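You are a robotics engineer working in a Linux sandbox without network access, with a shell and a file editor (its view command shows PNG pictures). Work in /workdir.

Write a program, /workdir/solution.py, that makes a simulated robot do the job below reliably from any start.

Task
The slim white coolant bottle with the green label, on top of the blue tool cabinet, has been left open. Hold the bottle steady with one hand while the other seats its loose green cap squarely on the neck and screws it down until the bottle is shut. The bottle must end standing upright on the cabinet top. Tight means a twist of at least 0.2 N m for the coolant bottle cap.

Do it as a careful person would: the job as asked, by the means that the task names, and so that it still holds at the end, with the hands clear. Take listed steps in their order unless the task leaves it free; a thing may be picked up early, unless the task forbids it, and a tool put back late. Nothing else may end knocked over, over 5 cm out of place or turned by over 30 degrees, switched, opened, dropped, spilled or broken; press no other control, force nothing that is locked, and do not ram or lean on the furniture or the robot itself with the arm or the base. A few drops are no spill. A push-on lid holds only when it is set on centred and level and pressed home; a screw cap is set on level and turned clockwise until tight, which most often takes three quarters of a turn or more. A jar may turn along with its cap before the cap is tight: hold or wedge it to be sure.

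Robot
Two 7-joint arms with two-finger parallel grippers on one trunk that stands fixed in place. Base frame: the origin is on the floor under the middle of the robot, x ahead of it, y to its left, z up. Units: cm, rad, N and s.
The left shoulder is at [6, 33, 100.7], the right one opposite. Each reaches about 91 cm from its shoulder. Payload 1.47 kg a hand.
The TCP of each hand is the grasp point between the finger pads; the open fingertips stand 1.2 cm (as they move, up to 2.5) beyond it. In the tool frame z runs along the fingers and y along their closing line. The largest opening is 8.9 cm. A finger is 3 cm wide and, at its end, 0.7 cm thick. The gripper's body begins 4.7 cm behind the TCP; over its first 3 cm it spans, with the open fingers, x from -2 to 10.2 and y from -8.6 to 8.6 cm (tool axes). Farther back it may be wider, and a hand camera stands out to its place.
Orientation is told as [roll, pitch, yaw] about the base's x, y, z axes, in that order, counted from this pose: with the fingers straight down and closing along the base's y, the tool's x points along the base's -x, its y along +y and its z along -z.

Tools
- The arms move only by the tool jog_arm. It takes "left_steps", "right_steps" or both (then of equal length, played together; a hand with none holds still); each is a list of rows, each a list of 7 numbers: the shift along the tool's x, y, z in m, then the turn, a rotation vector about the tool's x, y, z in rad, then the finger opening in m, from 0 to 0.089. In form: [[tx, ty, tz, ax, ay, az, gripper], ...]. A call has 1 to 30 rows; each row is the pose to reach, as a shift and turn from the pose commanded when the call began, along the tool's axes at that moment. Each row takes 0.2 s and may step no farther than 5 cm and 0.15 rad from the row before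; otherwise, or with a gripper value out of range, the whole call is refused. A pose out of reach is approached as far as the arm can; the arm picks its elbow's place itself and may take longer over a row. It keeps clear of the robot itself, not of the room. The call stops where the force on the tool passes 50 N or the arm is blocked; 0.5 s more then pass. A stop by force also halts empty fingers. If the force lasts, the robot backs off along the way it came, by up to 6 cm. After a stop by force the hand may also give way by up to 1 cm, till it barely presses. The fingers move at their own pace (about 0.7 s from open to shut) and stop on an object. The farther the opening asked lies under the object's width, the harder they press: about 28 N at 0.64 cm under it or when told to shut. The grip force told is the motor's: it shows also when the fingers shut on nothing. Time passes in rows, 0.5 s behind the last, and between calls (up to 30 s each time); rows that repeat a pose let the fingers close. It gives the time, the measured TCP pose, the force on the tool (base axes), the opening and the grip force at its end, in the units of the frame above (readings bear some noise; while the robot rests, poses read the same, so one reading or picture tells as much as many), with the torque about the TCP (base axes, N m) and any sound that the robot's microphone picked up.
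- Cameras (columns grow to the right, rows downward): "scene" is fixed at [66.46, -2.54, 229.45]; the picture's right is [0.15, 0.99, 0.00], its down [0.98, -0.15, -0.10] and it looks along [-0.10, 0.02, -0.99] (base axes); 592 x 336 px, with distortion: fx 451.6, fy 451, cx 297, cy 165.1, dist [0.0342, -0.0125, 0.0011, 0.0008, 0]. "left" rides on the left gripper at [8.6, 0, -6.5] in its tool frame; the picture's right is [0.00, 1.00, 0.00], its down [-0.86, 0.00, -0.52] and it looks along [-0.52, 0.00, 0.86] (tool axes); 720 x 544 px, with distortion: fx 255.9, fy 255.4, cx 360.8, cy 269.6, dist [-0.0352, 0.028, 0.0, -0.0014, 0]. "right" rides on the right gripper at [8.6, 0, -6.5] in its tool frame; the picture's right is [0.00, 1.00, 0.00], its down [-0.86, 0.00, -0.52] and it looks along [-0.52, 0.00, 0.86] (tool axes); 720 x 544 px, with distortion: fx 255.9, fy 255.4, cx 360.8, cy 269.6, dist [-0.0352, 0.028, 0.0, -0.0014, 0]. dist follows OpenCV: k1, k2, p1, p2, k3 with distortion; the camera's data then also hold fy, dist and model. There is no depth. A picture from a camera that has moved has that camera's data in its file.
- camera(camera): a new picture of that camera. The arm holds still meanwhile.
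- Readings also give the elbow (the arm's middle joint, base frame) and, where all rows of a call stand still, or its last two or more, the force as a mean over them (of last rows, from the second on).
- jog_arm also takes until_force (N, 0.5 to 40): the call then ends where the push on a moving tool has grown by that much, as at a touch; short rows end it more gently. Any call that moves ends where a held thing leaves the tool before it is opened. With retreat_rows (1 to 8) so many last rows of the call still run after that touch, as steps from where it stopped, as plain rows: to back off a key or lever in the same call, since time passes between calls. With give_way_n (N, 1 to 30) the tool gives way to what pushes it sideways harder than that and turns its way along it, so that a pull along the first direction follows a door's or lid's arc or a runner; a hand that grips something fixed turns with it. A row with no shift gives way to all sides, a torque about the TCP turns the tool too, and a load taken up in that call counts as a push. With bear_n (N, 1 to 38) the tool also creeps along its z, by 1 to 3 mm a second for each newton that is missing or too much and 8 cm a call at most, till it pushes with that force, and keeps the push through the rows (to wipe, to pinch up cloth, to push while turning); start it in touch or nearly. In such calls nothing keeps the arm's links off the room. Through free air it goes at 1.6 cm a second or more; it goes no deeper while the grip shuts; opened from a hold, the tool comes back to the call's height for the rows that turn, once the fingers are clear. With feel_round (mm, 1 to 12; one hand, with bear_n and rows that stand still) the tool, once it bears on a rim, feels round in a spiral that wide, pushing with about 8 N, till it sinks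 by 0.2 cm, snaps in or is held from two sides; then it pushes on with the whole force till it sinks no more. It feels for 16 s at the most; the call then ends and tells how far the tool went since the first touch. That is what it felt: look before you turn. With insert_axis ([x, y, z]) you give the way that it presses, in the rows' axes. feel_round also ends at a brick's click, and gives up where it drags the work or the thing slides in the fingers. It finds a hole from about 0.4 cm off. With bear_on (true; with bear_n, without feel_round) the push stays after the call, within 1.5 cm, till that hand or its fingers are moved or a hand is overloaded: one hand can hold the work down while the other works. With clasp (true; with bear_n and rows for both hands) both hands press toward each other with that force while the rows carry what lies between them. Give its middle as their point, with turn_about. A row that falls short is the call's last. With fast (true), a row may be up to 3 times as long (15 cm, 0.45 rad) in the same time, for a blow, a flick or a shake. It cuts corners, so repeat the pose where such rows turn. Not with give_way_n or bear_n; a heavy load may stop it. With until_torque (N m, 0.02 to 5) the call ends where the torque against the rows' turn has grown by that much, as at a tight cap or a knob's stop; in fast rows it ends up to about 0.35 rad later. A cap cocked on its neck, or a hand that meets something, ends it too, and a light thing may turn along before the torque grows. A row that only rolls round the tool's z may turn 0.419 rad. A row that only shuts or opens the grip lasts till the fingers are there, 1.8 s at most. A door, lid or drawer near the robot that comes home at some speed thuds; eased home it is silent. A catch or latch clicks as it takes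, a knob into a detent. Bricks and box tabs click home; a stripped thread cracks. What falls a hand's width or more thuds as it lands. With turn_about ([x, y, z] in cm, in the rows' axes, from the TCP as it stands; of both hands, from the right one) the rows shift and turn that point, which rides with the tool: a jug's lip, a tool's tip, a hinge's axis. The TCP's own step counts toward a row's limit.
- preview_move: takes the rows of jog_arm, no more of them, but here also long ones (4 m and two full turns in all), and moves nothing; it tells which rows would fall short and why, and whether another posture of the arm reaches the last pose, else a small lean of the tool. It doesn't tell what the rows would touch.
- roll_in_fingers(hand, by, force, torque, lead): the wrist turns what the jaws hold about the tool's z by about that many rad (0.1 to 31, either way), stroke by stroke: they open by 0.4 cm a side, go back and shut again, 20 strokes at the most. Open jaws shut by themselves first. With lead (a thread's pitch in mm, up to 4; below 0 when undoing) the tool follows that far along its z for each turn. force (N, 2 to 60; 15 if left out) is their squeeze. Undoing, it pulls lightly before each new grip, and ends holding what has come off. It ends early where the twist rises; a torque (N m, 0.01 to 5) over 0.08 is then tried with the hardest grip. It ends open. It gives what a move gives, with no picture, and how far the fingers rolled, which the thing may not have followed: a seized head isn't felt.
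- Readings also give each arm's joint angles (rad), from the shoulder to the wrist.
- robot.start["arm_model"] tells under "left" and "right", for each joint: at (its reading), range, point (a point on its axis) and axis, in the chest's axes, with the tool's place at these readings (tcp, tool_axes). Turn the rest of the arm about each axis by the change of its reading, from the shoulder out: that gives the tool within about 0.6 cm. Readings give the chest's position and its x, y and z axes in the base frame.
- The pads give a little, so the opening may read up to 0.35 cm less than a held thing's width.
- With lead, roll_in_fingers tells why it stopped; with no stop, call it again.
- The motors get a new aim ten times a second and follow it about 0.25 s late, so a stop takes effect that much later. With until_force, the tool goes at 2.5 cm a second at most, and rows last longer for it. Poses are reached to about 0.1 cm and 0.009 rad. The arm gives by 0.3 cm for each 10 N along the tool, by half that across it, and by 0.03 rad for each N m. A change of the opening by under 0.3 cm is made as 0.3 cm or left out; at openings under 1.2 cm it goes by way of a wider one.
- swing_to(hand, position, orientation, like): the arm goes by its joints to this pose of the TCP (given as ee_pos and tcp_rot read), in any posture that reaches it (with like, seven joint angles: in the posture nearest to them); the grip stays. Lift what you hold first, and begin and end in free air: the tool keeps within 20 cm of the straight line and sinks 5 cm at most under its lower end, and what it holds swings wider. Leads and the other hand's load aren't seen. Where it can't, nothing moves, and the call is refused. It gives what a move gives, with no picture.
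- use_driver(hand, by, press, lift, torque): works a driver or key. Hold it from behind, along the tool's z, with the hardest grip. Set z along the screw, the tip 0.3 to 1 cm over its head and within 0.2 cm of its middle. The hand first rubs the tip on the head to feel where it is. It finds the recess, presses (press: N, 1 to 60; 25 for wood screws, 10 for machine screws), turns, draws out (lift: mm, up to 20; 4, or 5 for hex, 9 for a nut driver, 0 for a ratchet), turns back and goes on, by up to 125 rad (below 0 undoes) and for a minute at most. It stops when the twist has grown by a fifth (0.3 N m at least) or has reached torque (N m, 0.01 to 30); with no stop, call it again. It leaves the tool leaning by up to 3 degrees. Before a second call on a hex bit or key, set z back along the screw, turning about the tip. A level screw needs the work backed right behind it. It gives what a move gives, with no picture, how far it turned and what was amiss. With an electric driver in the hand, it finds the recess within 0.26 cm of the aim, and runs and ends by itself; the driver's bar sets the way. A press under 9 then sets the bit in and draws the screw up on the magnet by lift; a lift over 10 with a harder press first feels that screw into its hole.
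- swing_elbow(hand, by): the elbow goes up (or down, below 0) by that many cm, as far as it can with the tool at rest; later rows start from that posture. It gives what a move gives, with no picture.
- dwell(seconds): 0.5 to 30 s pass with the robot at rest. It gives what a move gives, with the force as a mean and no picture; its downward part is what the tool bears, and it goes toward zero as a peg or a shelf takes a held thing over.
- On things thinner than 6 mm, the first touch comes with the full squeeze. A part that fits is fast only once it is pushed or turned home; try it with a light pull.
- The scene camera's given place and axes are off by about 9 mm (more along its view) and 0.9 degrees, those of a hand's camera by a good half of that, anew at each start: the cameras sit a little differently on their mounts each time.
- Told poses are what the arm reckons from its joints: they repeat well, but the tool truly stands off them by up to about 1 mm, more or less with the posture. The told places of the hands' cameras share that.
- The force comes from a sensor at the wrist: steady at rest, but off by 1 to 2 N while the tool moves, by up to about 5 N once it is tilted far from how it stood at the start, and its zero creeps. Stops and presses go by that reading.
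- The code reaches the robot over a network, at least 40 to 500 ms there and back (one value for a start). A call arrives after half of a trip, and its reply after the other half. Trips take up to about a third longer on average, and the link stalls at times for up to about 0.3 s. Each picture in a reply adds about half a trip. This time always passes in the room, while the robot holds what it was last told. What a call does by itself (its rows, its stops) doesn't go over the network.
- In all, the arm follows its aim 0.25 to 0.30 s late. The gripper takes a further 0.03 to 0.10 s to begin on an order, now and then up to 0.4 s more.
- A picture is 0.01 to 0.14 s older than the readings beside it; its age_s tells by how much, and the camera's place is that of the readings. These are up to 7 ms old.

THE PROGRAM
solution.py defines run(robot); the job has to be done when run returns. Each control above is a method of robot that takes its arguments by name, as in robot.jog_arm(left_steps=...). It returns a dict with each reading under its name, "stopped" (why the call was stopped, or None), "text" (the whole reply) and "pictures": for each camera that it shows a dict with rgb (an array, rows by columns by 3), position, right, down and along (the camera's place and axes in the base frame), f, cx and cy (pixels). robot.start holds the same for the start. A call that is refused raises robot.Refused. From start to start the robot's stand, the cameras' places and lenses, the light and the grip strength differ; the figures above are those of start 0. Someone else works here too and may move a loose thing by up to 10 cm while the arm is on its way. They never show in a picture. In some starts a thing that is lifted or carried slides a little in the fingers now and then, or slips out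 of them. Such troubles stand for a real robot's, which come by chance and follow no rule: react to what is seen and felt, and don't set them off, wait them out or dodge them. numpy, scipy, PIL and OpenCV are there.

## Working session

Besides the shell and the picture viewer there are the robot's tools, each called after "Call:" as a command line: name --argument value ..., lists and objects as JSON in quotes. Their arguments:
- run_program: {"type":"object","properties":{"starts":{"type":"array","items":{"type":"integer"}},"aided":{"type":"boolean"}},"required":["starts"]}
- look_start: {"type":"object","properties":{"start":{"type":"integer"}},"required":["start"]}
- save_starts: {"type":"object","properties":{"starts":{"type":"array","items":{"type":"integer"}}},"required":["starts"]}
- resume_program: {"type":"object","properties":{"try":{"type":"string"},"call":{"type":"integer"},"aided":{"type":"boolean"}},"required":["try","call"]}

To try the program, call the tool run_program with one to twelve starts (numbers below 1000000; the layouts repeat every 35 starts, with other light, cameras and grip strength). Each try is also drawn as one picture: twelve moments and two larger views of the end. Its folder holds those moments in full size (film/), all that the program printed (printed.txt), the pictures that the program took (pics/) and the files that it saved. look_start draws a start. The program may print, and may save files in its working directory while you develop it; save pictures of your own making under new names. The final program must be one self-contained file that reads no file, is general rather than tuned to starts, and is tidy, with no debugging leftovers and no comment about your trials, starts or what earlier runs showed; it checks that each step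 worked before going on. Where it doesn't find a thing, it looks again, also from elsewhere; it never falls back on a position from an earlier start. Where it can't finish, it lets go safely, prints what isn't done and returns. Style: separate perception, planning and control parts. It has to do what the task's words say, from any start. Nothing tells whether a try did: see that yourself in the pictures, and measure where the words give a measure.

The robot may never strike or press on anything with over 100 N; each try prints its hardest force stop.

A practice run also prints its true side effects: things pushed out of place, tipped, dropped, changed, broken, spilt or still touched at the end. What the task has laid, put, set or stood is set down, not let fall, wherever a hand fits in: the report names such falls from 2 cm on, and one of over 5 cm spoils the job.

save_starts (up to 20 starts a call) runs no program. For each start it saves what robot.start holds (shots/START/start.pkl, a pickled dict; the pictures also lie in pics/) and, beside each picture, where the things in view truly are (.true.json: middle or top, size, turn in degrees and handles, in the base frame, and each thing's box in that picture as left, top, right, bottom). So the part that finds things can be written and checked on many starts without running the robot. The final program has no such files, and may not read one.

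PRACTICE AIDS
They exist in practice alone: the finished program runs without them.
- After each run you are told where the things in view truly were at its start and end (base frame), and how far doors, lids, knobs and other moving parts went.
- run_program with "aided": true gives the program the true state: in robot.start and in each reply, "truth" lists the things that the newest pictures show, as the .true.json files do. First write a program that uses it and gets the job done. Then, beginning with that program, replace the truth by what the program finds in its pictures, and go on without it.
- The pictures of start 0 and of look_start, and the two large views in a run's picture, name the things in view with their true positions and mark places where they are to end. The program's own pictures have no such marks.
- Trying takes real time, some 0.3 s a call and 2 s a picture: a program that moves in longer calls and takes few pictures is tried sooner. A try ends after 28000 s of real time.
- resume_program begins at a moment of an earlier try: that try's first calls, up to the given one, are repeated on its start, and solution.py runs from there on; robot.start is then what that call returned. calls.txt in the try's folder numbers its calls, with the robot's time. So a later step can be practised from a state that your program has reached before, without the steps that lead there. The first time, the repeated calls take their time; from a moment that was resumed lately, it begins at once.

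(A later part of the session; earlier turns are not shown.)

Call:
run_program --starts '[12,13,14,15,16,17,18,19,20,21,22,23]' --aided true

```text
start 12: the program ran to its end; ended at 139 s after 89 calls; force stops 0; side effects: none; picture: runs/020_start12/film.png
truly, at the start (base frame, cm): coolant bottle middle [70.9, 4.1, 105.9], turned 135.0 degrees; coolant bottle cap middle [60.1, -6.4, 96.8], turned 135.0 degrees
truly, at the end (base frame, cm): coolant bottle middle [70.9, 4.1, 105.9], turned 134.0 degrees; coolant bottle cap middle [70.9, 4.1, 115.4], turned 178.0 degrees; measuring jug middle [79.9, 7.8, 103.2], turned -125.0 degrees; top tool cabinet drawer middle [78.0, 6.9, 86.3], slid to 0.0 (shut 0.0, open 37.5); folded cleaning cloth middle [76.7, -17.3, 97.0], turned 135.0 degrees; second tool cabinet drawer middle [78.0, 6.9, 75.5], slid to 0.0 (shut 0.0, open 37.5); lid middle [102.5, 7.8, 122.0], turned -155.0 degrees; mixing paddle middle [88.7, -22.3, 96.6], turned -135.0 degrees
truly, parts that move: top tool cabinet drawer slides from 0 (shut) to 375 (open) mm: 0 at the start, 0 to 0 on the way, 0 at the end; second tool cabinet drawer slides from 0 (shut) to 375 (open) mm: 0 at the start, 0 to 0 on the way, 0 at the end; third tool cabinet drawer slides from 0 (shut) to 375 (open) mm: 0 at the start, 0 to 0 on the way, 0 at the end
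Setback: what the right hand held slipped out.
The bottle is shut: 0.87 turns, twist 0.36 N m.

start 13: the program ran to its end; ended at 113 s after 76 calls; force stops 0; side effects: none; picture: runs/020_start13/film.png
truly, at the start (base frame, cm): coolant bottle middle [78.0, 11.2, 105.9], turned 135.0 degrees
truly, at the end (base frame, cm): coolant bottle middle [75.8, 9.8, 105.9], turned 133.0 degrees; coolant bottle cap middle [75.8, 9.8, 115.4], turned -128.0 degrees; measuring jug middle [87.0, 14.8, 103.2], turned -125.0 degrees; top tool cabinet drawer middle [85.0, 14.0, 86.3], slid to 0.0 (shut 0.0, open 37.5); folded cleaning cloth middle [83.8, -10.3, 97.0], turned 135.0 degrees; second tool cabinet drawer middle [85.0, 14.0, 75.5], slid to 0.0 (shut 0.0, open 37.5); mixing paddle middle [95.8, -15.2, 96.6], turned -135.0 degrees
truly, parts that move: top tool cabinet drawer slides from 0 (shut) to 375 (open) mm: 0 at the start, 0 to 0 on the way, 0 at the end; second tool cabinet drawer slides from 0 (shut) to 375 (open) mm: 0 at the start, 0 to 0 on the way, 0 at the end; third tool cabinet drawer slides from 0 (shut) to 375 (open) mm: 0 at the start, 0 to 0 on the way, 0 at the end
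The bottle is shut: 0.76 turns, twist 0.37 N m.

start 14: the program ran to its end; ended at 134 s after 73 calls; force stops 0; side effects: none; picture: runs/020_start14/film.png
truly, at the start (base frame, cm): coolant bottle middle [74.4, 7.6, 105.9], turned 135.0 degrees
truly, at the end (base frame, cm): coolant bottle middle [74.5, 7.8, 105.9], turned 132.0 degrees; coolant bottle cap middle [74.5, 7.8, 115.4], turned -133.0 degrees; measuring jug middle [83.4, 11.3, 103.2], turned -125.0 degrees; top tool cabinet drawer middle [81.5, 10.4, 86.3], slid to 0.0 (shut 0.0, open 37.5); folded cleaning cloth middle [80.3, -13.8, 97.0], turned 135.0 degrees; second tool cabinet drawer middle [81.5, 10.4, 75.5], slid to 0.0 (shut 0.0, open 37.5); lid middle [106.1, 11.3, 122.0], turned -155.0 degrees; mixing paddle middle [92.3, -18.7, 96.6], turned -135.0 degrees
truly, parts that move: top tool cabinet drawer slides from 0 (shut) to 375 (open) mm: 0 at the start, 0 to 0 on the way, 0 at the end; second tool cabinet drawer slides from 0 (shut) to 375 (open) mm: 0 at the start, 0 to 0 on the way, 0 at the end; third tool cabinet drawer slides from 0 (shut) to 375 (open) mm: 0 at the start, 0 to 0 on the way, 0 at the end
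The bottle is shut: 0.75 turns, twist 0.35 N m.

start 15: the program ran to its end; ended at 102 s after 70 calls; force stops 0; side effects: none; picture: runs/020_start15/film.png
truly, at the start (base frame, cm): coolant bottle middle [70.9, 4.1, 105.9], turned 135.0 degrees; coolant bottle cap middle [60.1, -6.4, 96.8], turned 135.0 degrees
truly, at the end (base frame, cm): coolant bottle middle [70.8, 3.9, 105.9], turned 132.0 degrees; coolant bottle cap middle [70.8, 3.9, 115.4], turned -137.0 degrees; measuring jug middle [79.9, 7.8, 103.2], turned -125.0 degrees; top tool cabinet drawer middle [78.0, 6.9, 86.3], slid to 0.0 (shut 0.0, open 37.5); folded cleaning cloth middle [76.7, -17.3, 97.0], turned 135.0 degrees; second tool cabinet drawer middle [78.0, 6.9, 75.5], slid to 0.0 (shut 0.0, open 37.5); mixing paddle middle [88.7, -22.3, 96.6], turned -135.0 degrees; lid middle [102.5, 7.8, 122.0], turned -155.0 degrees
truly, parts that move: top tool cabinet drawer slides from 0 (shut) to 375 (open) mm: 0 at the start, 0 to 0 on the way, 0 at the end; second tool cabinet drawer slides from 0 (shut) to 375 (open) mm: 0 at the start, 0 to 0 on the way, 0 at the end; third tool cabinet drawer slides from 0 (shut) to 375 (open) mm: 0 at the start, 0 to 0 on the way, 0 at the end
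The bottle is shut: 0.75 turns, twist 0.34 N m.

start 16: the program ran to its end; ended at 140 s after 91 calls; force stops 0; side effects: none; picture: runs/020_start16/film.png
truly, at the start (base frame, cm): coolant bottle middle [78.0, 11.2, 105.9], turned 135.0 degrees
truly, at the end (base frame, cm): coolant bottle middle [76.3, 10.2, 105.9], turned 132.0 degrees; coolant bottle cap middle [76.3, 10.2, 115.4], turned -124.0 degrees; measuring jug middle [87.0, 14.8, 103.2], turned -125.0 degrees; top tool cabinet drawer middle [85.0, 14.0, 86.3], slid to 0.0 (shut 0.0, open 37.5); folded cleaning cloth middle [83.8, -10.3, 97.0], turned 135.0 degrees; second tool cabinet drawer middle [85.0, 14.0, 75.5], slid to 0.0 (shut 0.0, open 37.5); mixing paddle middle [95.8, -15.2, 96.6], turned -135.0 degrees; lid middle [109.6, 14.8, 122.0], turned -155.0 degrees
truly, parts that move: top tool cabinet drawer slides from 0 (shut) to 375 (open) mm: 0 at the start, 0 to 0 on the way, 0 at the end; second tool cabinet drawer slides from 0 (shut) to 375 (open) mm: 0 at the start, 0 to 0 on the way, 0 at the end; third tool cabinet drawer slides from 0 (shut) to 375 (open) mm: 0 at the start, 0 to 0 on the way, 0 at the end
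The bottle is shut: 0.75 turns, twist 0.36 N m.

start 17: the program ran to its end; ended at 126 s after 74 calls; force stops 0; side effects: none; picture: runs/020_start17/film.png
truly, at the start (base frame, cm): coolant bottle middle [74.4, 7.6, 105.9], turned 135.0 degrees; coolant bottle cap middle [63.6, -2.8, 96.8], turned 135.0 degrees
truly, at the end (base frame, cm): coolant bottle middle [74.5, 7.7, 105.9], turned 134.0 degrees; coolant bottle cap middle [74.5, 7.7, 115.4], turned -136.0 degrees; measuring jug middle [83.4, 11.3, 103.2], turned -125.0 degrees; top tool cabinet drawer middle [81.5, 10.4, 86.3], slid to 0.0 (shut 0.0, open 37.5); folded cleaning cloth middle [80.3, -13.8, 97.0], turned 135.0 degrees; second tool cabinet drawer middle [81.5, 10.4, 75.5], slid to 0.0 (shut 0.0, open 37.5); mixing paddle middle [92.3, -18.7, 96.6], turned -135.0 degrees; lid middle [106.1, 11.3, 122.0], turned -155.0 degrees
truly, parts that move: top tool cabinet drawer slides from 0 (shut) to 375 (open) mm: 0 at the start, 0 to 0 on the way, 0 at the end; second tool cabinet drawer slides from 0 (shut) to 375 (open) mm: 0 at the start, 0 to 0 on the way, 0 at the end; third tool cabinet drawer slides from 0 (shut) to 375 (open) mm: 0 at the start, 0 to 0 on the way, 0 at the end
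The bottle is shut: 0.76 turns, twist 0.38 N m.

start 18: the program ran to its end; ended at 544 s after 317 calls; force stops 0; side effects: coolant/cap tipped; picture: runs/020_start18/film.png
truly, at the start (base frame, cm): coolant bottle middle [70.9, 4.1, 105.9], turned 135.0 degrees; coolant bottle cap middle [60.1, -6.4, 96.8], turned 135.0 degrees
truly, at the end (base frame, cm): coolant bottle middle [71.4, 4.4, 105.9], turned 138.0 degrees; measuring jug middle [80.0, 7.8, 103.2], turned -125.0 degrees; coolant bottle cap middle [58.2, -9.2, 97.9], turned -64.0 degrees; top tool cabinet drawer middle [78.0, 6.9, 86.3], slid to 0.0 (shut 0.0, open 37.5); second tool cabinet drawer middle [78.0, 6.9, 75.5], slid to 0.0 (shut 0.0, open 37.5); folded cleaning cloth middle [76.7, -17.3, 97.0], turned 135.0 degrees
truly, parts that move: top tool cabinet drawer slides from 0 (shut) to 375 (open) mm: 0 at the start, 0 to 0 on the way, 0 at the end; second tool cabinet drawer slides from 0 (shut) to 375 (open) mm: 0 at the start, 0 to 0 on the way, 0 at the end; third tool cabinet drawer slides from 0 (shut) to 375 (open) mm: 0 at the start, 0 to 0 on the way, 0 at the end
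Setback: what the right hand held slipped out.
Setback: the cap is not where it was.
Setback: the cap is not where it was.
Setback: the cap is not where it was.
Setback: the right hand fell short.
Setback: the right hand fell short.
Setback: what the right hand held slipped out.
Setback: what the right hand held slipped out.
Setback: the right hand fell short.
Setback: the right hand fell short.
Setback: the right hand fell short.
Setback: the right hand fell short.
Not done: the cap is not screwed down on the bottle.

start 19: the program ran to its end; ended at 396 s after 257 calls; force stops 0; side effects: coolant/cap tipped; coolant/cap on the floor; picture: runs/020_start19/film.png
truly, at the start (base frame, cm): coolant bottle middle [78.0, 11.2, 105.9], turned 135.0 degrees
truly, at the end (base frame, cm): coolant bottle middle [76.2, 11.9, 105.9], turned 141.0 degrees; measuring jug middle [87.0, 14.8, 103.2], turned -125.0 degrees; top tool cabinet drawer middle [85.0, 14.0, 86.3], slid to 0.0 (shut 0.0, open 37.5); folded cleaning cloth middle [83.8, -10.3, 97.0], turned 135.0 degrees; second tool cabinet drawer middle [85.0, 14.0, 75.5], slid to 0.0 (shut 0.0, open 37.5)
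truly, parts that move: top tool cabinet drawer slides from 0 (shut) to 375 (open) mm: 0 at the start, 0 to 0 on the way, 0 at the end; second tool cabinet drawer slides from 0 (shut) to 375 (open) mm: 0 at the start, 0 to 0 on the way, 0 at the end; third tool cabinet drawer slides from 0 (shut) to 375 (open) mm: 0 at the start, 0 to 0 on the way, 0 at the end
Setback: the cap did not go down on the neck.
Setback: what the right hand held slipped out.
Setback: what the right hand held slipped out.
Setback: the right hand shut to 0.0 cm instead of 3.8 cm.
Setback: what the right hand held slipped out.
Setback: the cap is not to be seen.
Setback: the cap is not to be seen.
Setback: the cap is not to be seen.
Setback: the cap is not to be seen.
Setback: the cap is not to be seen.
Setback: the cap is not to be seen.
Not done: the cap is not screwed down on the bottle.

start 20: the program ran to its end; ended at 119 s after 79 calls; force stops 0; side effects: none; picture: runs/020_start20/film.png
truly, at the start (base frame, cm): coolant bottle middle [74.4, 7.6, 105.9], turned 135.0 degrees
truly, at the end (base frame, cm): coolant bottle middle [74.4, 7.7, 105.9], turned 133.0 degrees; coolant bottle cap middle [74.5, 7.7, 115.4], turned -136.0 degrees; measuring jug middle [83.4, 11.3, 103.2], turned -125.0 degrees; top tool cabinet drawer middle [81.5, 10.4, 86.3], slid to 0.0 (shut 0.0, open 37.5); folded cleaning cloth middle [80.3, -13.8, 97.0], turned 135.0 degrees; second tool cabinet drawer middle [81.5, 10.4, 75.5], slid to 0.0 (shut 0.0, open 37.5); mixing paddle middle [92.3, -18.7, 96.6], turned -135.0 degrees; lid middle [106.1, 11.3, 122.0], turned -155.0 degrees
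truly, parts that move: top tool cabinet drawer slides from 0 (shut) to 375 (open) mm: 0 at the start, 0 to 0 on the way, 0 at the end; second tool cabinet drawer slides from 0 (shut) to 375 (open) mm: 0 at the start, 0 to 0 on the way, 0 at the end; third tool cabinet drawer slides from 0 (shut) to 375 (open) mm: 0 at the start, 0 to 0 on the way, 0 at the end
Setback: what the right hand held slipped out.
The bottle is shut: 0.75 turns, twist 0.41 N m.

start 21: the program ran to its end; ended at 102 s after 68 calls; force stops 0; side effects: none; picture: runs/020_start21/film.png
truly, at the start (base frame, cm): coolant bottle middle [70.9, 4.1, 105.9], turned 135.0 degrees; coolant bottle cap middle [60.1, -6.4, 96.8], turned 135.0 degrees
truly, at the end (base frame, cm): coolant bottle middle [70.8, 3.7, 105.9], turned 131.0 degrees; coolant bottle cap middle [70.8, 3.7, 115.4], turned -160.0 degrees; measuring jug middle [79.9, 7.8, 103.2], turned -125.0 degrees; top tool cabinet drawer middle [78.0, 6.9, 86.3], slid to 0.0 (shut 0.0, open 37.5); folded cleaning cloth middle [76.7, -17.3, 97.0], turned 135.0 degrees; second tool cabinet drawer middle [78.0, 6.9, 75.5], slid to 0.0 (shut 0.0, open 37.5); mixing paddle middle [88.7, -22.3, 96.6], turned -135.0 degrees; lid middle [102.5, 7.8, 122.0], turned -155.0 degrees
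truly, parts that move: top tool cabinet drawer slides from 0 (shut) to 375 (open) mm: 0 at the start, 0 to 0 on the way, 0 at the end; second tool cabinet drawer slides from 0 (shut) to 375 (open) mm: 0 at the start, 0 to 0 on the way, 0 at the end; third tool cabinet drawer slides from 0 (shut) to 375 (open) mm: 0 at the start, 0 to 0 on the way, 0 at the end
The bottle is shut: 0.74 turns, twist 0.34 N m.

start 22: the program ran to its end; ended at 118 s after 79 calls; force stops 0; side effects: none; picture: runs/020_start22/film.png
truly, at the start (base frame, cm): coolant bottle middle [78.0, 11.2, 105.9], turned 135.0 degrees
truly, at the end (base frame, cm): coolant bottle middle [76.2, 10.1, 105.9], turned 132.0 degrees; coolant bottle cap middle [76.2, 10.1, 115.4], turned -133.0 degrees; measuring jug middle [87.0, 14.8, 103.2], turned -125.0 degrees; top tool cabinet drawer middle [85.0, 14.0, 86.3], slid to 0.0 (shut 0.0, open 37.5); folded cleaning cloth middle [83.8, -10.3, 97.0], turned 135.0 degrees; second tool cabinet drawer middle [85.0, 14.0, 75.5], slid to 0.0 (shut 0.0, open 37.5); mixing paddle middle [95.8, -15.2, 96.6], turned -135.0 degrees; lid middle [109.6, 14.8, 122.0], turned -155.0 degrees
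truly, parts that move: top tool cabinet drawer slides from 0 (shut) to 375 (open) mm: 0 at the start, 0 to 0 on the way, 0 at the end; second tool cabinet drawer slides from 0 (shut) to 375 (open) mm: 0 at the start, 0 to 0 on the way, 0 at the end; third tool cabinet drawer slides from 0 (shut) to 375 (open) mm: 0 at the start, 0 to 0 on the way, 0 at the end
The bottle is shut: 0.75 turns, twist 0.35 N m.

start 23: the program ran to its end; ended at 111 s after 70 calls; force stops 0; side effects: none; picture: runs/020_start23/film.png
truly, at the start (base frame, cm): coolant bottle middle [74.4, 7.6, 105.9], turned 135.0 degrees; coolant bottle cap middle [63.6, -2.8, 96.8], turned 135.0 degrees
truly, at the end (base frame, cm): coolant bottle middle [74.4, 7.5, 105.9], turned 131.0 degrees; coolant bottle cap middle [74.4, 7.5, 115.4], turned -135.0 degrees; measuring jug middle [83.4, 11.3, 103.2], turned -125.0 degrees; top tool cabinet drawer middle [81.5, 10.4, 86.3], slid to 0.0 (shut 0.0, open 37.5); folded cleaning cloth middle [80.3, -13.8, 97.0], turned 135.0 degrees; second tool cabinet drawer middle [81.5, 10.4, 75.5], slid to 0.0 (shut 0.0, open 37.5); mixing paddle middle [92.3, -18.7, 96.6], turned -135.0 degrees; lid middle [106.1, 11.3, 122.0], turned -155.0 degrees
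truly, parts that move: top tool cabinet drawer slides from 0 (shut) to 375 (open) mm: 0 at the start, 0 to 0 on the way, 0 at the end; second tool cabinet drawer slides from 0 (shut) to 375 (open) mm: 0 at the start, 0 to 0 on the way, 0 at the end; third tool cabinet drawer slides from 0 (shut) to 375 (open) mm: 0 at the start, 0 to 0 on the way, 0 at the end
The bottle is shut: 0.75 turns, twist 0.37 N m.
```

```bash
cd /workdir && python3 dev/sum.py 020; grep -v -e preview -e face_even runs/020_start19/log.txt | sed -e 's/ q \[[^]]*\]//' -e "s/'bottle cap'/cap/; s/'bottle'/b/" | awk '/>take_cap /{f=1} f' | cut -c1-190 | head -120
```

```text
020_start12 ['138'] m0.04 t0.78 <what the right hand held slipped out.> t-0.09 d0.83 <0.87 turns, twist 0.36 N m.> -0.05  0.04  1.  ]
020_start13 ['112'] m0.03 MOVE t-0.62 d0.94 <0.76 turns, twist 0.37 N m.>  0.02 -0.02  1.  ]
020_start14 ['134'] m0.05 t-0.09 d0.11 FEEL([-0.26, -0.23, -0.01]) d1.07 <0.75 turns, twist 0.35 N m.>  0.02 -0.01  1.  ]
020_start15 ['101'] m0.03 t0.28 d0.89 <0.75 turns, twist 0.34 N m.> -0.03  0.02  1.  ]
020_start16 ['140'] m0.04 MOVE t0.65 d0.94 <0.75 turns, twist 0.36 N m.> -0.02  0.03  1.  ]
020_start17 ['126'] m0.04 t0.42 d0.96 <0.76 turns, twist 0.38 N m.> -0.02  0.02  1.  ]
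020_start18 ['544'] m0.04 <what the right hand held slipped out.> READY[-0. -0. -1.] READY[-0.9 -0.44 -0. ] READY[-0.68 -0.07 0.73] READY[ 0.69 0.02 -0.73] <the cap is not where it was.> READY[-0. -0. -1.] <the cap is not where it was.> READY[-0. -0. -1.] READY[-0.9 -0.43 -0. ] READY[-0. -0. -1.] READY[-0.91 -0.42 -0. ] READY[-0. -0. -1.] READY[-0.9 -0.44 -0. ] READY[-0. -0. -1.] <the cap is not where it was.> READY[-0. -0. -1.] <the right hand fell short.> <what the right hand held slipped out.> READY[-0.89 -0.46 -0. ] READY[-0. -0. -1.] <what the right hand held slipped out.> READY[-0. -0. -1.] READY[-0.91 -0.42 -0. ] <the right hand fell short.> <Not done: the cap is not screwed down on the bottle.> -0.91 -0.42  0.  ]
020_start19 ['396'] m0.06 MOVE d-0.72 FEEL(stopped in row 3 (right hand): it sank and be) d0.11 <the cap did not go down on the neck.> OFF <what the right hand held slipped out.> READY[-0. -0. -1.] <what the right hand held slipped out.> READY[0. 0. 1.] MOVE d-0.41 FEEL(stopped in row 3 (right hand): it sank and be) d0.81 <the right hand shut to 0.0 cm instead of 3.8 cm.> READY[-0. -0. -1.] READY[ 0.94 -0.33 0. ] <what the right hand held slipped out.> <the cap is not to be seen.> <Not done: the cap is not screwed down on the bottle.>  0.94 -0.33  0.  ]
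020_start20 ['119'] m0.02 t0.07 <what the right hand held slipped out.> t0.02 d0.96 <0.75 turns, twist 0.41 N m.> -0.01  0.01  1.  ]
020_start21 ['102'] m0.04 t-0.41 d1.01 <0.74 turns, twist 0.34 N m.> 0.01 0.01 1.  ]) 0
020_start22 ['117'] m0.04 MOVE t0.02 d-0.01 FEEL(stopped in row 3 (right hand): it sank and be) d0.95 <0.75 turns, twist 0.35 N m.> -0.02  0.03  1.  ]
020_start23 ['110'] m0.01 t-0.20 d0.98 <0.75 turns, twist 0.37 N m.> -0.02  0.01  1.  ]
>take_cap  C([67.11  0.79 96.24] [0. 0. 1.]) P([66.61  0.11 98.21] h54 l60 r0)
   #37 [46] r n=6  [66.68, 0.11, 104.27] F [0.2, 0.1, 0.0] M [-0.02, 0.03, 0.03] gap 5.2   
   #38 pic right (b, [76.2, 10.1, 105.9], 140.0, 0) (cap, [67.2, 0.7, 96.8], 135.0, 0)
  = find_cap_near C([67.04  0.73 96.56] [0. 0. 1.]) 0.0s
   #39 [47] r n=2  [66.63, 0.16, 99.92] F [0.0, 0.1, 0.4] M [-0.05, 0.06, 0.03] gap 5.2   
   #40 [50] r n=22 {'until_force': 4} [66.68, 0.12, 98.46] F [-0.1, -0.2, 1.2] M [-0.03, 0.08, 0.05] gap 5.2 stopped in row 13 (right hand): the force on the tool changed by as much as was a
   #41 [51] r n=1  [66.67, 0.09, 98.74] F [0.1, 0.1, 0.3] M [-0.04, 0.05, 0.03] gap 5.2   
   #42 [52] r n=3  [66.68, 0.1, 98.75] F [-0.1, 0.2, 0.4] M [-0.06, 0.05, 0.01] gap 3.68   
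>bring_cap_over_neck 
   #43 [55] r n=12  [73.04, 5.5, 117.93] F [0.0, -0.4, 0.1] M [0.01, 0.01, 0.05] gap 3.68   
   #44 pic right (b, [76.2, 10.1, 105.9], 140.0, 0) (cap, [73.6, 6.0, 115.9], 135.0, 0)
  = find_cap_near C([ 73.51   6.09 115.34] [0. 0. 1.]) 0.0s
  = find_neck [ 76.38  10.73 114.34] 0.0s
   #45 [58] r n=4  [75.86, 9.84, 118.21] F [-7.5, -8.2, 3.2] M [-0.23, 0.21, 0.06] gap 3.68   
   #46 [58] r n=1  [76.0, 10.25, 118.13] F [-7.1, -9.2, 5.5] M [-0.17, 0.17, 0.07] gap 3.68   
>seat_cap 
   #47 [61] r n=28 {'until_force': 4} [75.97, 10.21, 117.78] F [-1.6, -1.5, -0.4] M [-0.08, 0.09, 0.04] gap 3.68 stopped in row 10 (right hand): the force on the tool changed by as much as w
>cap_depth 
  = cap_depth -0.72 0.0s
   #48 [72] r n=3 {'feel_round': 5} [75.76, 9.53, 116.95] F [-1.1, -1.4, 0.6] M [-0.08, 0.07, 0.02] gap 3.68 stopped in row 3 (right hand): it sank and bears again, or is held from two sides
>cap_depth 
  = cap_depth 0.11 0.0s
PRINT Setback: the cap did not go down on the neck.
>take_cap_off 
   #49 [76] r n=14 {'until_force': 4} [75.78, 9.53, 119.1] F [0.1, 0.2, 0.2] M [-0.03, 0.04, 0.02] gap 3.68   
   #50 [77] r n=5  [71.64, 3.95, 118.96] F [-0.2, 0.0, 0.1] M [0.0, 0.02, 0.02] gap 3.68   
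  = open_spot [66.61 -2.21 94.54] 0.0s
>put_cap_down  P([66.19 -2.71 97.26] h54 l60 r-1)
   #51 [80] r n=9  [66.19, -2.6, 103.25] F [0.3, 0.1, 0.4] M [-0.04, 0.07, 0.05] gap 3.68   
   #52 [81] r n=3  [66.31, -2.63, 98.76] F [-0.4, -0.2, 5.9] M [0.02, 0.14, 0.07] gap 3.72   
   #53 [82] r n=18 {'until_force': 3} [66.34, -2.62, 98.76] F [0.3, -0.4, 1.4] M [-0.04, 0.09, 0.07] gap 3.72 stopped in row 3 (right hand): the force on the tool changed by as much as was a
   #54 [84] r n=3  [66.34, -2.62, 98.76] F [0.2, -0.1, 0.4] M [-0.03, 0.06, 0.06] gap 5.84   
   #55 [85] r n=5  [66.22, -2.61, 104.69] F [0.3, -0.4, 0.4] M [-0.01, 0.07, 0.09] gap 5.84   
>survey 
   #56 [87] r n=7  [57.28, -7.29, 122.46] F [0.1, 0.1, -0.2] M [-0.01, 0.03, 0.01] gap 8.88   
   #57 [91] r n=0  [57.27, -7.24, 122.57] F [0.1, 0.2, -0.1] M [-0.02, 0.05, 0.01] gap 8.88   
   #58 pic right (b, [77.0, 11.5, 106.0], 138.0, 3) (cap, [66.9, -2.1, 96.8], 135.0, 0)
  = find_lying_cap C([66.86 -1.97 96.23] [0. 0. 1.]) 0.0s
  = survey C([66.86 -1.97 96.23] [0. 0. 1.]) 0.1s
>first_in_reach  
  = first_in_reach (P([66.37 -2.65 98.2 ] h54 l60 r0) P([ 66.37  -2.65 117.91] h54 l60 r0) P([ 72.64   5.61 117.91] h54 l60 r0) P([ 75.88  10.05 117.91] h54 l60 r0) P([ 75.55  10.59 116.21] 
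>take_cap  C([66.86 -1.97 96.23] [0. 0. 1.]) P([66.37 -2.65 98.2 ] h54 l60 r0)
   #60 [94] r n=8  [66.4, -2.62, 104.15] F [0.0, -0.1, 0.2] M [-0.02, 0.03, 0.04] gap 5.2   
   #61 pic right (b, [77.0, 11.5, 106.0], 138.0, 3) (cap, [66.9, -2.1, 96.8], 135.0, 0)
  = find_cap_near C([66.78 -2.04 96.55] [0. 0. 1.]) 0.0s
   #62 [95] r n=2  [66.22, -2.68, 99.94] F [0.0, 0.1, 0.5] M [-0.04, 0.05, 0.02] gap 5.2   
   #63 [98] r n=22 {'until_force': 4} [66.26, -2.74, 98.43] F [0.3, 0.0, 1.0] M [-0.01, 0.05, 0.05] gap 5.2 stopped in row 14 (right hand): the force on the tool changed by as much as was as
   #64 [99] r n=1  [66.27, -2.73, 98.73] F [0.2, 0.1, 0.1] M [-0.02, 0.04, 0.05] gap 5.2   
   #65 [101] r n=3  [66.28, -2.76, 98.74] F [0.1, -0.1, 0.2] M [-0.01, 0.04, 0.04] gap 3.68   
>bring_cap_over_neck 
   #66 [104] r n=13  [67.97, -0.48, 117.91] F [0.3, 0.0, 0.2] M [-0.02, 0.05, 0.06] gap 0.0 stopped in row 10 (right hand): the held thing left the tool; the commanded pose is now th  
PRINT Setback: what the right hand held slipped out.
>survey 
   #67 [106] r n=5  [57.9, -6.47, 122.5] F [0.2, -0.2, 0.1] M [0.0, 0.07, 0.05] gap 8.88   
   #68 pic right (b, [77.0, 11.5, 106.0], 138.0, 3) (cap, [71.2, 4.0, 96.8], 154.0, 180)
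  = find_lying_cap C([70.89  3.92 97.23] [-0. -0. -1.]) 0.0s
>survey 
   #69 [108] r n=3  [62.11, -1.09, 122.63] F [-0.1, 0.1, -0.1] M [-0.01, 0.01, 0.01] gap 8.88   
   #70 pic right (b, [77.0, 11.5, 106.0], 138.0, 3) (cap, [71.2, 4.0, 96.8], 154.0, 180)
  = find_lying_cap C([70.92  3.97 97.42] [-0.65 -0.34  0.67]) 0.0s
>inspect  C([70.92  3.97 97.42] [-0.65 -0.34  0.67])
   #71 [111] r n=8  [59.66, -2.53, 101.58] F [-0.1, -0.3, 0.1] M [0.01, 0.06, 0.07] gap 8.88   
   #72 pic right (b, [77.0, 11.5, 106.0], 138.0, 3) (cap, [71.2, 4.0, 96.8], 154.0, 180)
  = find_lying_cap C([70.97  4.01 96.61] [-0. -0. -1.]) 0.1s
  = inspect C([70.97  4.01 96.61] [-0. -0. -1.]) 0.1s
  = survey C([70.97  4.01 96.61] [-0. -0. -1.]) 0.2s
>make_ready  C([70.97  4.01 96.61] [-0. -0. -1.])
  = open_spot [66.42 -2.53 94.54] 0.0s
>first_in_reach  
   #73 [113] l n=3  [76.54, 11.5, 102.77] F [0.2, -0.8, 0.9] M [0.07, 0.12, 0.1] gap 8.88   
   #74 [116] l n=13  [60.98, 22.36, 102.8] F [0.5, -1.0, 0.7] M [0.05, 0.1, 0.1] gap 8.88   
>survey 
   #75 [118] r n=8  [62.25, -0.99, 122.52] F [0.3, 0.0, -0.4] M [0.01, 0.04, 0.04] gap 8.88   
   #76 pic right (b, [76.6, 11.4, 105.9], 139.0, 0) (cap, [71.2, 4.0, 96.8], 154.0, 180)
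  = find_lying_cap C([70.91  3.93 97.54] [-0.62 -0.47  0.63]) 0.0s
  = find_neck [ 77.25  12.19 114.34] 0.1s
>inspect  C([70.91  3.93 97.54] [-0.62 -0.47  0.63])
   #77 [121] r n=8  [59.64, -2.52, 101.64] F [0.2, 0.0, 0.2] M [0.01, 0.09, 0.01] gap 8.88   
   #78 pic right (b, [76.6, 11.4, 105.9], 139.0, 0) (cap, [71.2, 4.0, 96.8], 154.0, 180)
  = find_lying_cap C([70.98  4.02 96.56] [-0. -0. -1.]) 0.0s
  = inspect C([70.98  4.02 96.56] [-0. -0. -1.]) 0.1s
  = survey C([70.98  4.02 96.56] [-0. -0. -1.]) 0.2s
>make_ready  C([70.98  4.02 96.56] [-0. -0. -1.])
  = open_spot [65.91 -1.07 94.54] 0.0s
>first_in_reach  
  = first_in_reach (P([70.69  3.52 98.78] h60 l45 r180) P([ 70.69   3.52 104.78] h60 l45 r180) P([ 63.96  -2.11 103.2 ] h28 l45 r0) P([63.96 -2.11 97.2 ] h28 l45 r0)) 0.0s
>take_cap  C([70.98  4.02 96.56] [-0. -0. -1.]) P([70.69  3.52 98.78] h60 l45 r180)
   #80 [128] r n=28  [67.75, 1.92, 104.0] F [-0.1, -0.1, 0.2] M [0.0, 0.04, 0.02] gap 5.2   
   #81 [131] r n=10  [70.63, 3.49, 104.75] F [0.0, 0.1, 0.2] M [-0.03, 0.03, 0.02] gap 5.2   
   #82 pic right (b, [76.6, 11.4, 105.9], 139.0, 0) (cap, [71.2, 4.0, 96.8], 154.0, 180)
  = find_cap_near C([71.29  4.38 96.95] [ 0.  0. -1.]) 0.0s
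   #83 [132] r n=2  [70.93, 3.92, 100.57] F [0.2, -0.2, 0.3] M [0.0, 0.04, 0.04] gap 5.2   
   #84 [136] r n=22 {'until_force': 4} [71.02, 3.86, 98.67] F [0.2, -0.1, 1.1] M [0.02, 0.07, 0.06] gap 5.2 stopped in row 17 (right hand): the force on the tool changed by as much as was as
   #85 [137] r n=1  [71.0, 3.85, 98.97] F [0.2, -0.1, -0.1] M [0.02, 0.02, 0.05] gap 5.2   
   #86 [138] r n=3  [70.98, 3.86, 99.05] F [0.0, 0.2, 0.4] M [-0.01, 0.03, 0.02] gap 3.72   
   #87 [140] r n=5  [71.02, 3.78, 105.01] F [0.0, -0.1, -0.2] M [0.03, -0.01, 0.02] gap 3.72   
>put_cap_down  P([63.96 -2.11 97.2 ] h28 l45 r0)
   #88 [145] r n=21  [66.23, -0.17, 103.8] F [0.2, 0.2, 0.1] M [-0.02, 0.06, 0.01] gap 0.0 stopped in row 21 (right hand): the held thing left the tool; the commanded pose is now th  
PRINT Setback: what the right hand held slipped out.
>survey 
   #89 [147] r n=10  [62.23, -1.05, 122.56] F [0.1, -0.1, 0.1] M [0.0, 0.05, 0.02] gap 8.88   
   #90 [149] r n=0  [62.21, -1.05, 122.57] F [0.0, 0.0, -0.1] M [0.0, 0.02, 0.01] gap 8.88   
   #91 pic right (b, [76.6, 11.4, 105.9], 139.0, 0) (cap, [72.6, 4.5, 96.8], -28.0, 0)
  = find_lying_cap C([72.56  4.6  96.3 ] [0. 0. 1.]) 0.0s
  = find_neck [ 77.23  12.18 114.34] 0.1s
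  = survey C([72.56  4.6  96.3 ] [0. 0. 1.]) 0.2s
  = plan_work_place [ 75.96  11.38 114.34] 0.0s
>make_ready  C([72.56  4.6  96.3 ] [0. 0. 1.])
  = open_spot [66.06 -1.4  94.54] 0.0s
>first_in_reach  
  = first_in_reach (P([71.83  4.18 98.28] h29 l60 r0) P([ 71.83   4.18 104.28] h29 l60 r0) P([ 65.32  -1.8  103.31] h28 l60 r0) P([65.32 -1.8  97.31] h28 l60 r0)) 0.0s
>take_cap  C([72.56  4.6  96.3 ] [0. 0. 1.]) P([71.83  4.18 98.28] h29 l60 r0)
   #93 [152] r n=8  [71.81, 4.24, 104.3] F [0.4, 0.1, -0.1] M [-0.02, 0.07, 0.05] gap 5.2   
   #94 pic right (b, [76.6, 11.4, 105.9], 139.0, 0) (cap, [72.6, 4.5, 96.8], -28.0, 0)
  = find_cap_near C([72.44  4.52 96.54] [0. 0. 1.]) 0.0s
   #95 [154] r n=2  [71.63, 4.17, 99.92] F [-0.2, 0.1, 0.3] M [-0.04, 0.06, 0.01] gap 5.2   
   #96 [157] r n=22 {'until_force': 4} [71.7, 4.2, 98.44] F [0.0, 0.4, 1.1] M [-0.04, 0.06, 0.02] gap 5.2 stopped in row 14 (right hand): the force on the tool changed by as much as was aske
   #97 [158] r n=1  [71.66, 4.2, 98.73] F [0.0, 0.0, 0.2] M [-0.01, 0.06, 0.04] gap 5.2   
   #98 [159] r n=3  [71.71, 4.15, 98.76] F [0.0, -0.2, 0.1] M [0.0, 0.05, 0.05] gap 3.72   
   #99 [161] r n=4  [71.74, 4.25, 104.76] F [0.1, 0.0, 0.0] M [-0.01, 0.05, 0.03] gap 3.72   
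```

```bash
cd /workdir && cat > dev/lg.sh <<'EOF'
#!/bin/bash
# usage: lg.sh rundir from to
grep -v -e preview -e face_even /workdir/runs/$1/log.txt | sed -e 's/ q \[[^]]*\]//' -e "s/'bottle cap'/cap/; s/'bottle'/b/" -e 's/ M \[[^]]*\]//' -e 's/stopped in row \([0-9]*\) ([a-z]* hand)/STOP\1/' -e 's/the force on the tool changed.*/force/' -e 's/; the commanded.*//' -e 's/ 0\.[0-9]s$//' -e 's/  */ /g' | sed -n "$2,$3p" | cut -c1-${4:-170}
EOF
chmod +x dev/lg.sh; dev/lg.sh 020_start19 1 62; for d in runs/018_start* runs/020_start*; do grep -m1 '= fit_mount' $d/log.txt | cut -c1-100; done
```

```text
 = find_flat_cap C([65.64 0.95 94.8 ] [0. 0. 1.])
>survey 
 #1 [4] r n=0 [56.97, -3.99, 121.99] F [-0.3, 0.0, 0.2] gap 8.88 
 #2 pic right (b, [78.0, 11.2, 105.9], 135.0, 0) (cap, [67.2, 0.7, 96.8], 135.0, 0)
 = find_lying_cap C([67.74 1.02 96.07] [-0.63 -0.42 0.66])
 = find_neck None
 #3 [5] r n=2 [57.19, -4.83, 120.19] F [-0.1, 0.2, 0.4] gap 8.88 
 #4 pic right (b, [78.0, 11.2, 105.9], 135.0, 0) (cap, [67.2, 0.7, 96.8], 135.0, 0)
 = find_neck None
 #5 [7] r n=4 [48.4, -9.61, 126.12] F [0.2, 0.1, 0.2] gap 8.88 
 #6 pic right (b, [78.0, 11.2, 105.9], 135.0, 0) (cap, [67.2, 0.7, 96.8], 135.0, 0)
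 = find_neck [ 81.13 13.53 113.95]
 #7 [10] r n=11 [67.06, 0.99, 103.03] F [-0.3, -0.1, -0.1] gap 5.2 
 #8 pic right (b, [78.0, 11.2, 105.9], 135.0, 0) (cap, [67.2, 0.7, 96.8], 135.0, 0)
 #9 [13] r n=8 [56.85, -4.02, 122.01] F [-0.1, 0.4, 0.2] gap 8.88 
 #10 [15] r n=8 [67.44, 0.32, 103.0] F [-0.1, 0.0, 0.6] gap 5.2 
 #11 pic right (b, [78.0, 11.2, 105.9], 135.0, 0) (cap, [67.2, 0.7, 96.8], 135.0, 0)
 #12 [17] r n=8 [56.94, -4.07, 122.0] F [-0.2, 0.1, 0.4] gap 8.88 
 = find_cap_near C([67.68 0.99 96.29] [-0.63 -0.42 0.66])
 = find_cap_near C([67.24 0.62 96.69] [-0.63 -0.42 0.66])
 = find_cap_near C([67.23 0.87 96.7 ] [-0.63 -0.42 0.66])
 = fit_mount ([-0.11 0.17 0.2 -0.01 0. 0. ] [67.03 0.75 96.45] 0.06)
>survey 
 #13 [18] r n=1 [58.97, -3.84, 122.61] F [0.1, 0.2, 0.3] gap 8.88 
 #14 pic right (b, [78.0, 11.2, 105.9], 135.0, 0) (cap, [67.2, 0.7, 96.8], 135.0, 0)
 = find_lying_cap C([67.11 0.79 96.24] [0. 0. 1.])
 = find_neck [ 78.87 12.16 114.34]
 = survey C([67.11 0.79 96.24] [0. 0. 1.])
 = plan_work_place [ 76.32 10.58 114.34]
>hold_bottle 
 #15 [20] r n=5 [68.68, 5.79, 120.71] F [-0.5, -0.5, 0.9] gap 8.88 
 #16 pic right (b, [78.0, 11.2, 105.9], 135.0, 0) (cap, [67.2, 0.7, 96.8], 135.0, 0)
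 = find_neck [ 78.53 11.68 114.34]
 #17 [24] l n=0 [62.93, 23.09, 108.07] F [0.2, -0.6, 0.5] gap 8.88 
 #18 [25] l n=2 [63.01, 23.14, 102.97] F [0.5, -1.1, 0.6] gap 8.88 
 #19 pic right (b, [78.0, 11.2, 105.9], 135.0, 0) (cap, [67.2, 0.7, 96.8], 135.0, 0)
 = find_neck [ 78.55 11.68 114.34]
 #20 [27] l n=3 [68.34, 19.36, 102.97] F [0.7, -0.3, 0.6] gap 8.88 
 #21 pic right (b, [78.0, 11.2, 105.9], 135.0, 0) (cap, [67.2, 0.7, 96.8], 135.0, 0)
 = find_neck [ 78.56 11.69 114.34]
 #22 [28] l n=2 [72.75, 16.07, 102.98] F [0.6, -1.1, 0.7] gap 8.88 
 #23 pic right (b, [78.0, 11.2, 105.9], 135.0, 0) (cap, [67.2, 0.7, 96.8], 135.0, 0)
 = find_neck [ 78.56 11.69 114.34]
 #24 [32] l n=15 {'until_force': 4} [78.35, 11.94, 102.9] F [0.4, -0.7, 0.4] gap 8.88 
 #25 pic right (b, [78.0, 11.2, 105.9], 135.0, 0) (cap, [67.2, 0.7, 96.8], 135.0, 0)
 = find_neck [ 78.61 11.71 114.34]
 #26 [34] l n=3 [78.37, 11.9, 102.93] F [0.2, -0.7, 0.5] gap 7.12 
 #27 pic right (b, [78.8, 11.7, 105.9], 140.0, 0) (cap, [67.2, 0.7, 96.8], 135.0, 0)
 = find_neck [ 79.39 12.27 114.34]
>move_bottle [ 76.84 10.68 114.34]
 #28 [35] l n=3 [78.39, 11.89, 103.61] F [0.6, -1.2, -2.0] gap 7.12 
 #29 [36] l n=4 [75.88, 10.36, 103.62] F [0.5, -1.1, -2.7] gap 7.12 
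 #30 [39] l n=15 {'until_force': 3} [75.84, 10.33, 102.94] F [0.9, -0.8, -0.7] gap 7.12 STOP9: force
 #31 [40] l n=3 [75.84, 10.33, 102.94] F [0.7, -0.8, 0.8] gap 7.96 
 #32 [41] l n=1 [75.82, 10.34, 103.06] F [0.5, -1.0, 0.8] gap 7.96 
 #33 [42] l n=3 [75.82, 10.34, 103.06] F [0.5, -0.9, 0.6] gap 7.12 
 #34 [44] r n=1 [66.61, 4.33, 120.55] F [-0.2, 0.2, 0.5] gap 8.88 
 #35 pic right (b, [76.2, 10.1, 105.9], 140.0, 0) (cap, [67.2, 0.7, 96.8], 135.0, 0)
 = find_neck [ 76.77 10.67 114.34]
>first_in_reach 
 = first_in_reach (P([66.61 0.11 98.21] h54 l60 r0) P([ 66.61 0.11 117.91] h54 l60 r0) P([ 73.02 5.56 117.91] h54 l60 r0) P([ 76.28 9.99 117.91] h54 l60 r0) P([ 75.95 10.
>take_cap C([67.11 0.79 96.24] [0. 0. 1.]) P([66.61 0.11 98.21] h54 l60 r0)
  = fit_mount ([ 0.12  0.23 -0.13 -0.   -0.   -0.  ] [60.19 -6.44 96.8 ] 0.01) 0.0s
  = fit_mount ([-0.35  0.05  0.16 -0.01 -0.    0.  ] [67.08  0.68 97.49] 0.04) 0.0s
  = fit_mount ([ 0.07  0.31 -0.04 -0.01  0.   -0.  ] [63.64 -2.81 96.96] 0.03) 0.0s
  = fit_mount ([-0.22  0.09  0.33 -0.01 -0.    0.  ] [60.39 -6.31 96.71] 0.08) 0.0s
  = fit_mount ([-0.05  0.    0.03 -0.    0.    0.  ] [63.58 -2.75 96.07] 0.02) 0.0s
  = fit_mount ([-0.25  0.24 -0.16 -0.    0.01  0.  ] [60.15 -6.47 96.66] 0.04) 0.0s
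  = fit_mount ([ 0.23  0.06 -0.17  0.    0.   -0.  ] [60.11 -6.22 96.13] 0.04) 0.0s
  = fit_mount ([ 0.31 -0.37  0.38 -0.    0.   -0.  ] [67.09  0.74 97.37] 0.03) 0.0s
  = fit_mount ([ 0.32  0.53 -0.22 -0.01  0.01  0.  ] [63.71 -2.84 96.96] 0.05) 0.0s
  = fit_mount ([ 0.29  0.05  0.12 -0.    0.   -0.  ] [60.   -6.34 96.49] 0.03) 0.0s
  = fit_mount ([-0.33  0.05 -0.11  0.    0.    0.  ] [67.26  0.68 96.14] 0.04) 0.0s
  = fit_mount ([ 0.19 -0.07  0.14 -0.    0.01  0.  ] [63.62 -2.78 96.35] 0.04) 0.0s
  = fit_mount ([-0.07 -0.01  0.2  -0.01  0.    0.  ] [59.99 -6.48 97.56] 0.04) 0.0s
  = fit_mount ([-0.11  0.17  0.2  -0.01  0.    0.  ] [67.03  0.75 96.45] 0.06) 0.0s
  = fit_mount ([ 0.5  -0.17  0.21 -0.    0.   -0.  ] [63.64 -2.88 96.74] 0.02) 0.0s
  = fit_mount ([ 0.2  -0.47  0.43 -0.    0.    0.  ] [59.98 -6.43 97.22] 0.04) 0.0s
  = fit_mount ([ 0.23 -0.34  0.17  0.    0.01  0.  ] [67.17  0.77 96.59] 0.04) 0.0s
  = fit_mount ([ 0.22  0.35 -0.21 -0.   -0.   -0.  ] [63.68 -2.7  96.99] 0.01) 0.0s
```

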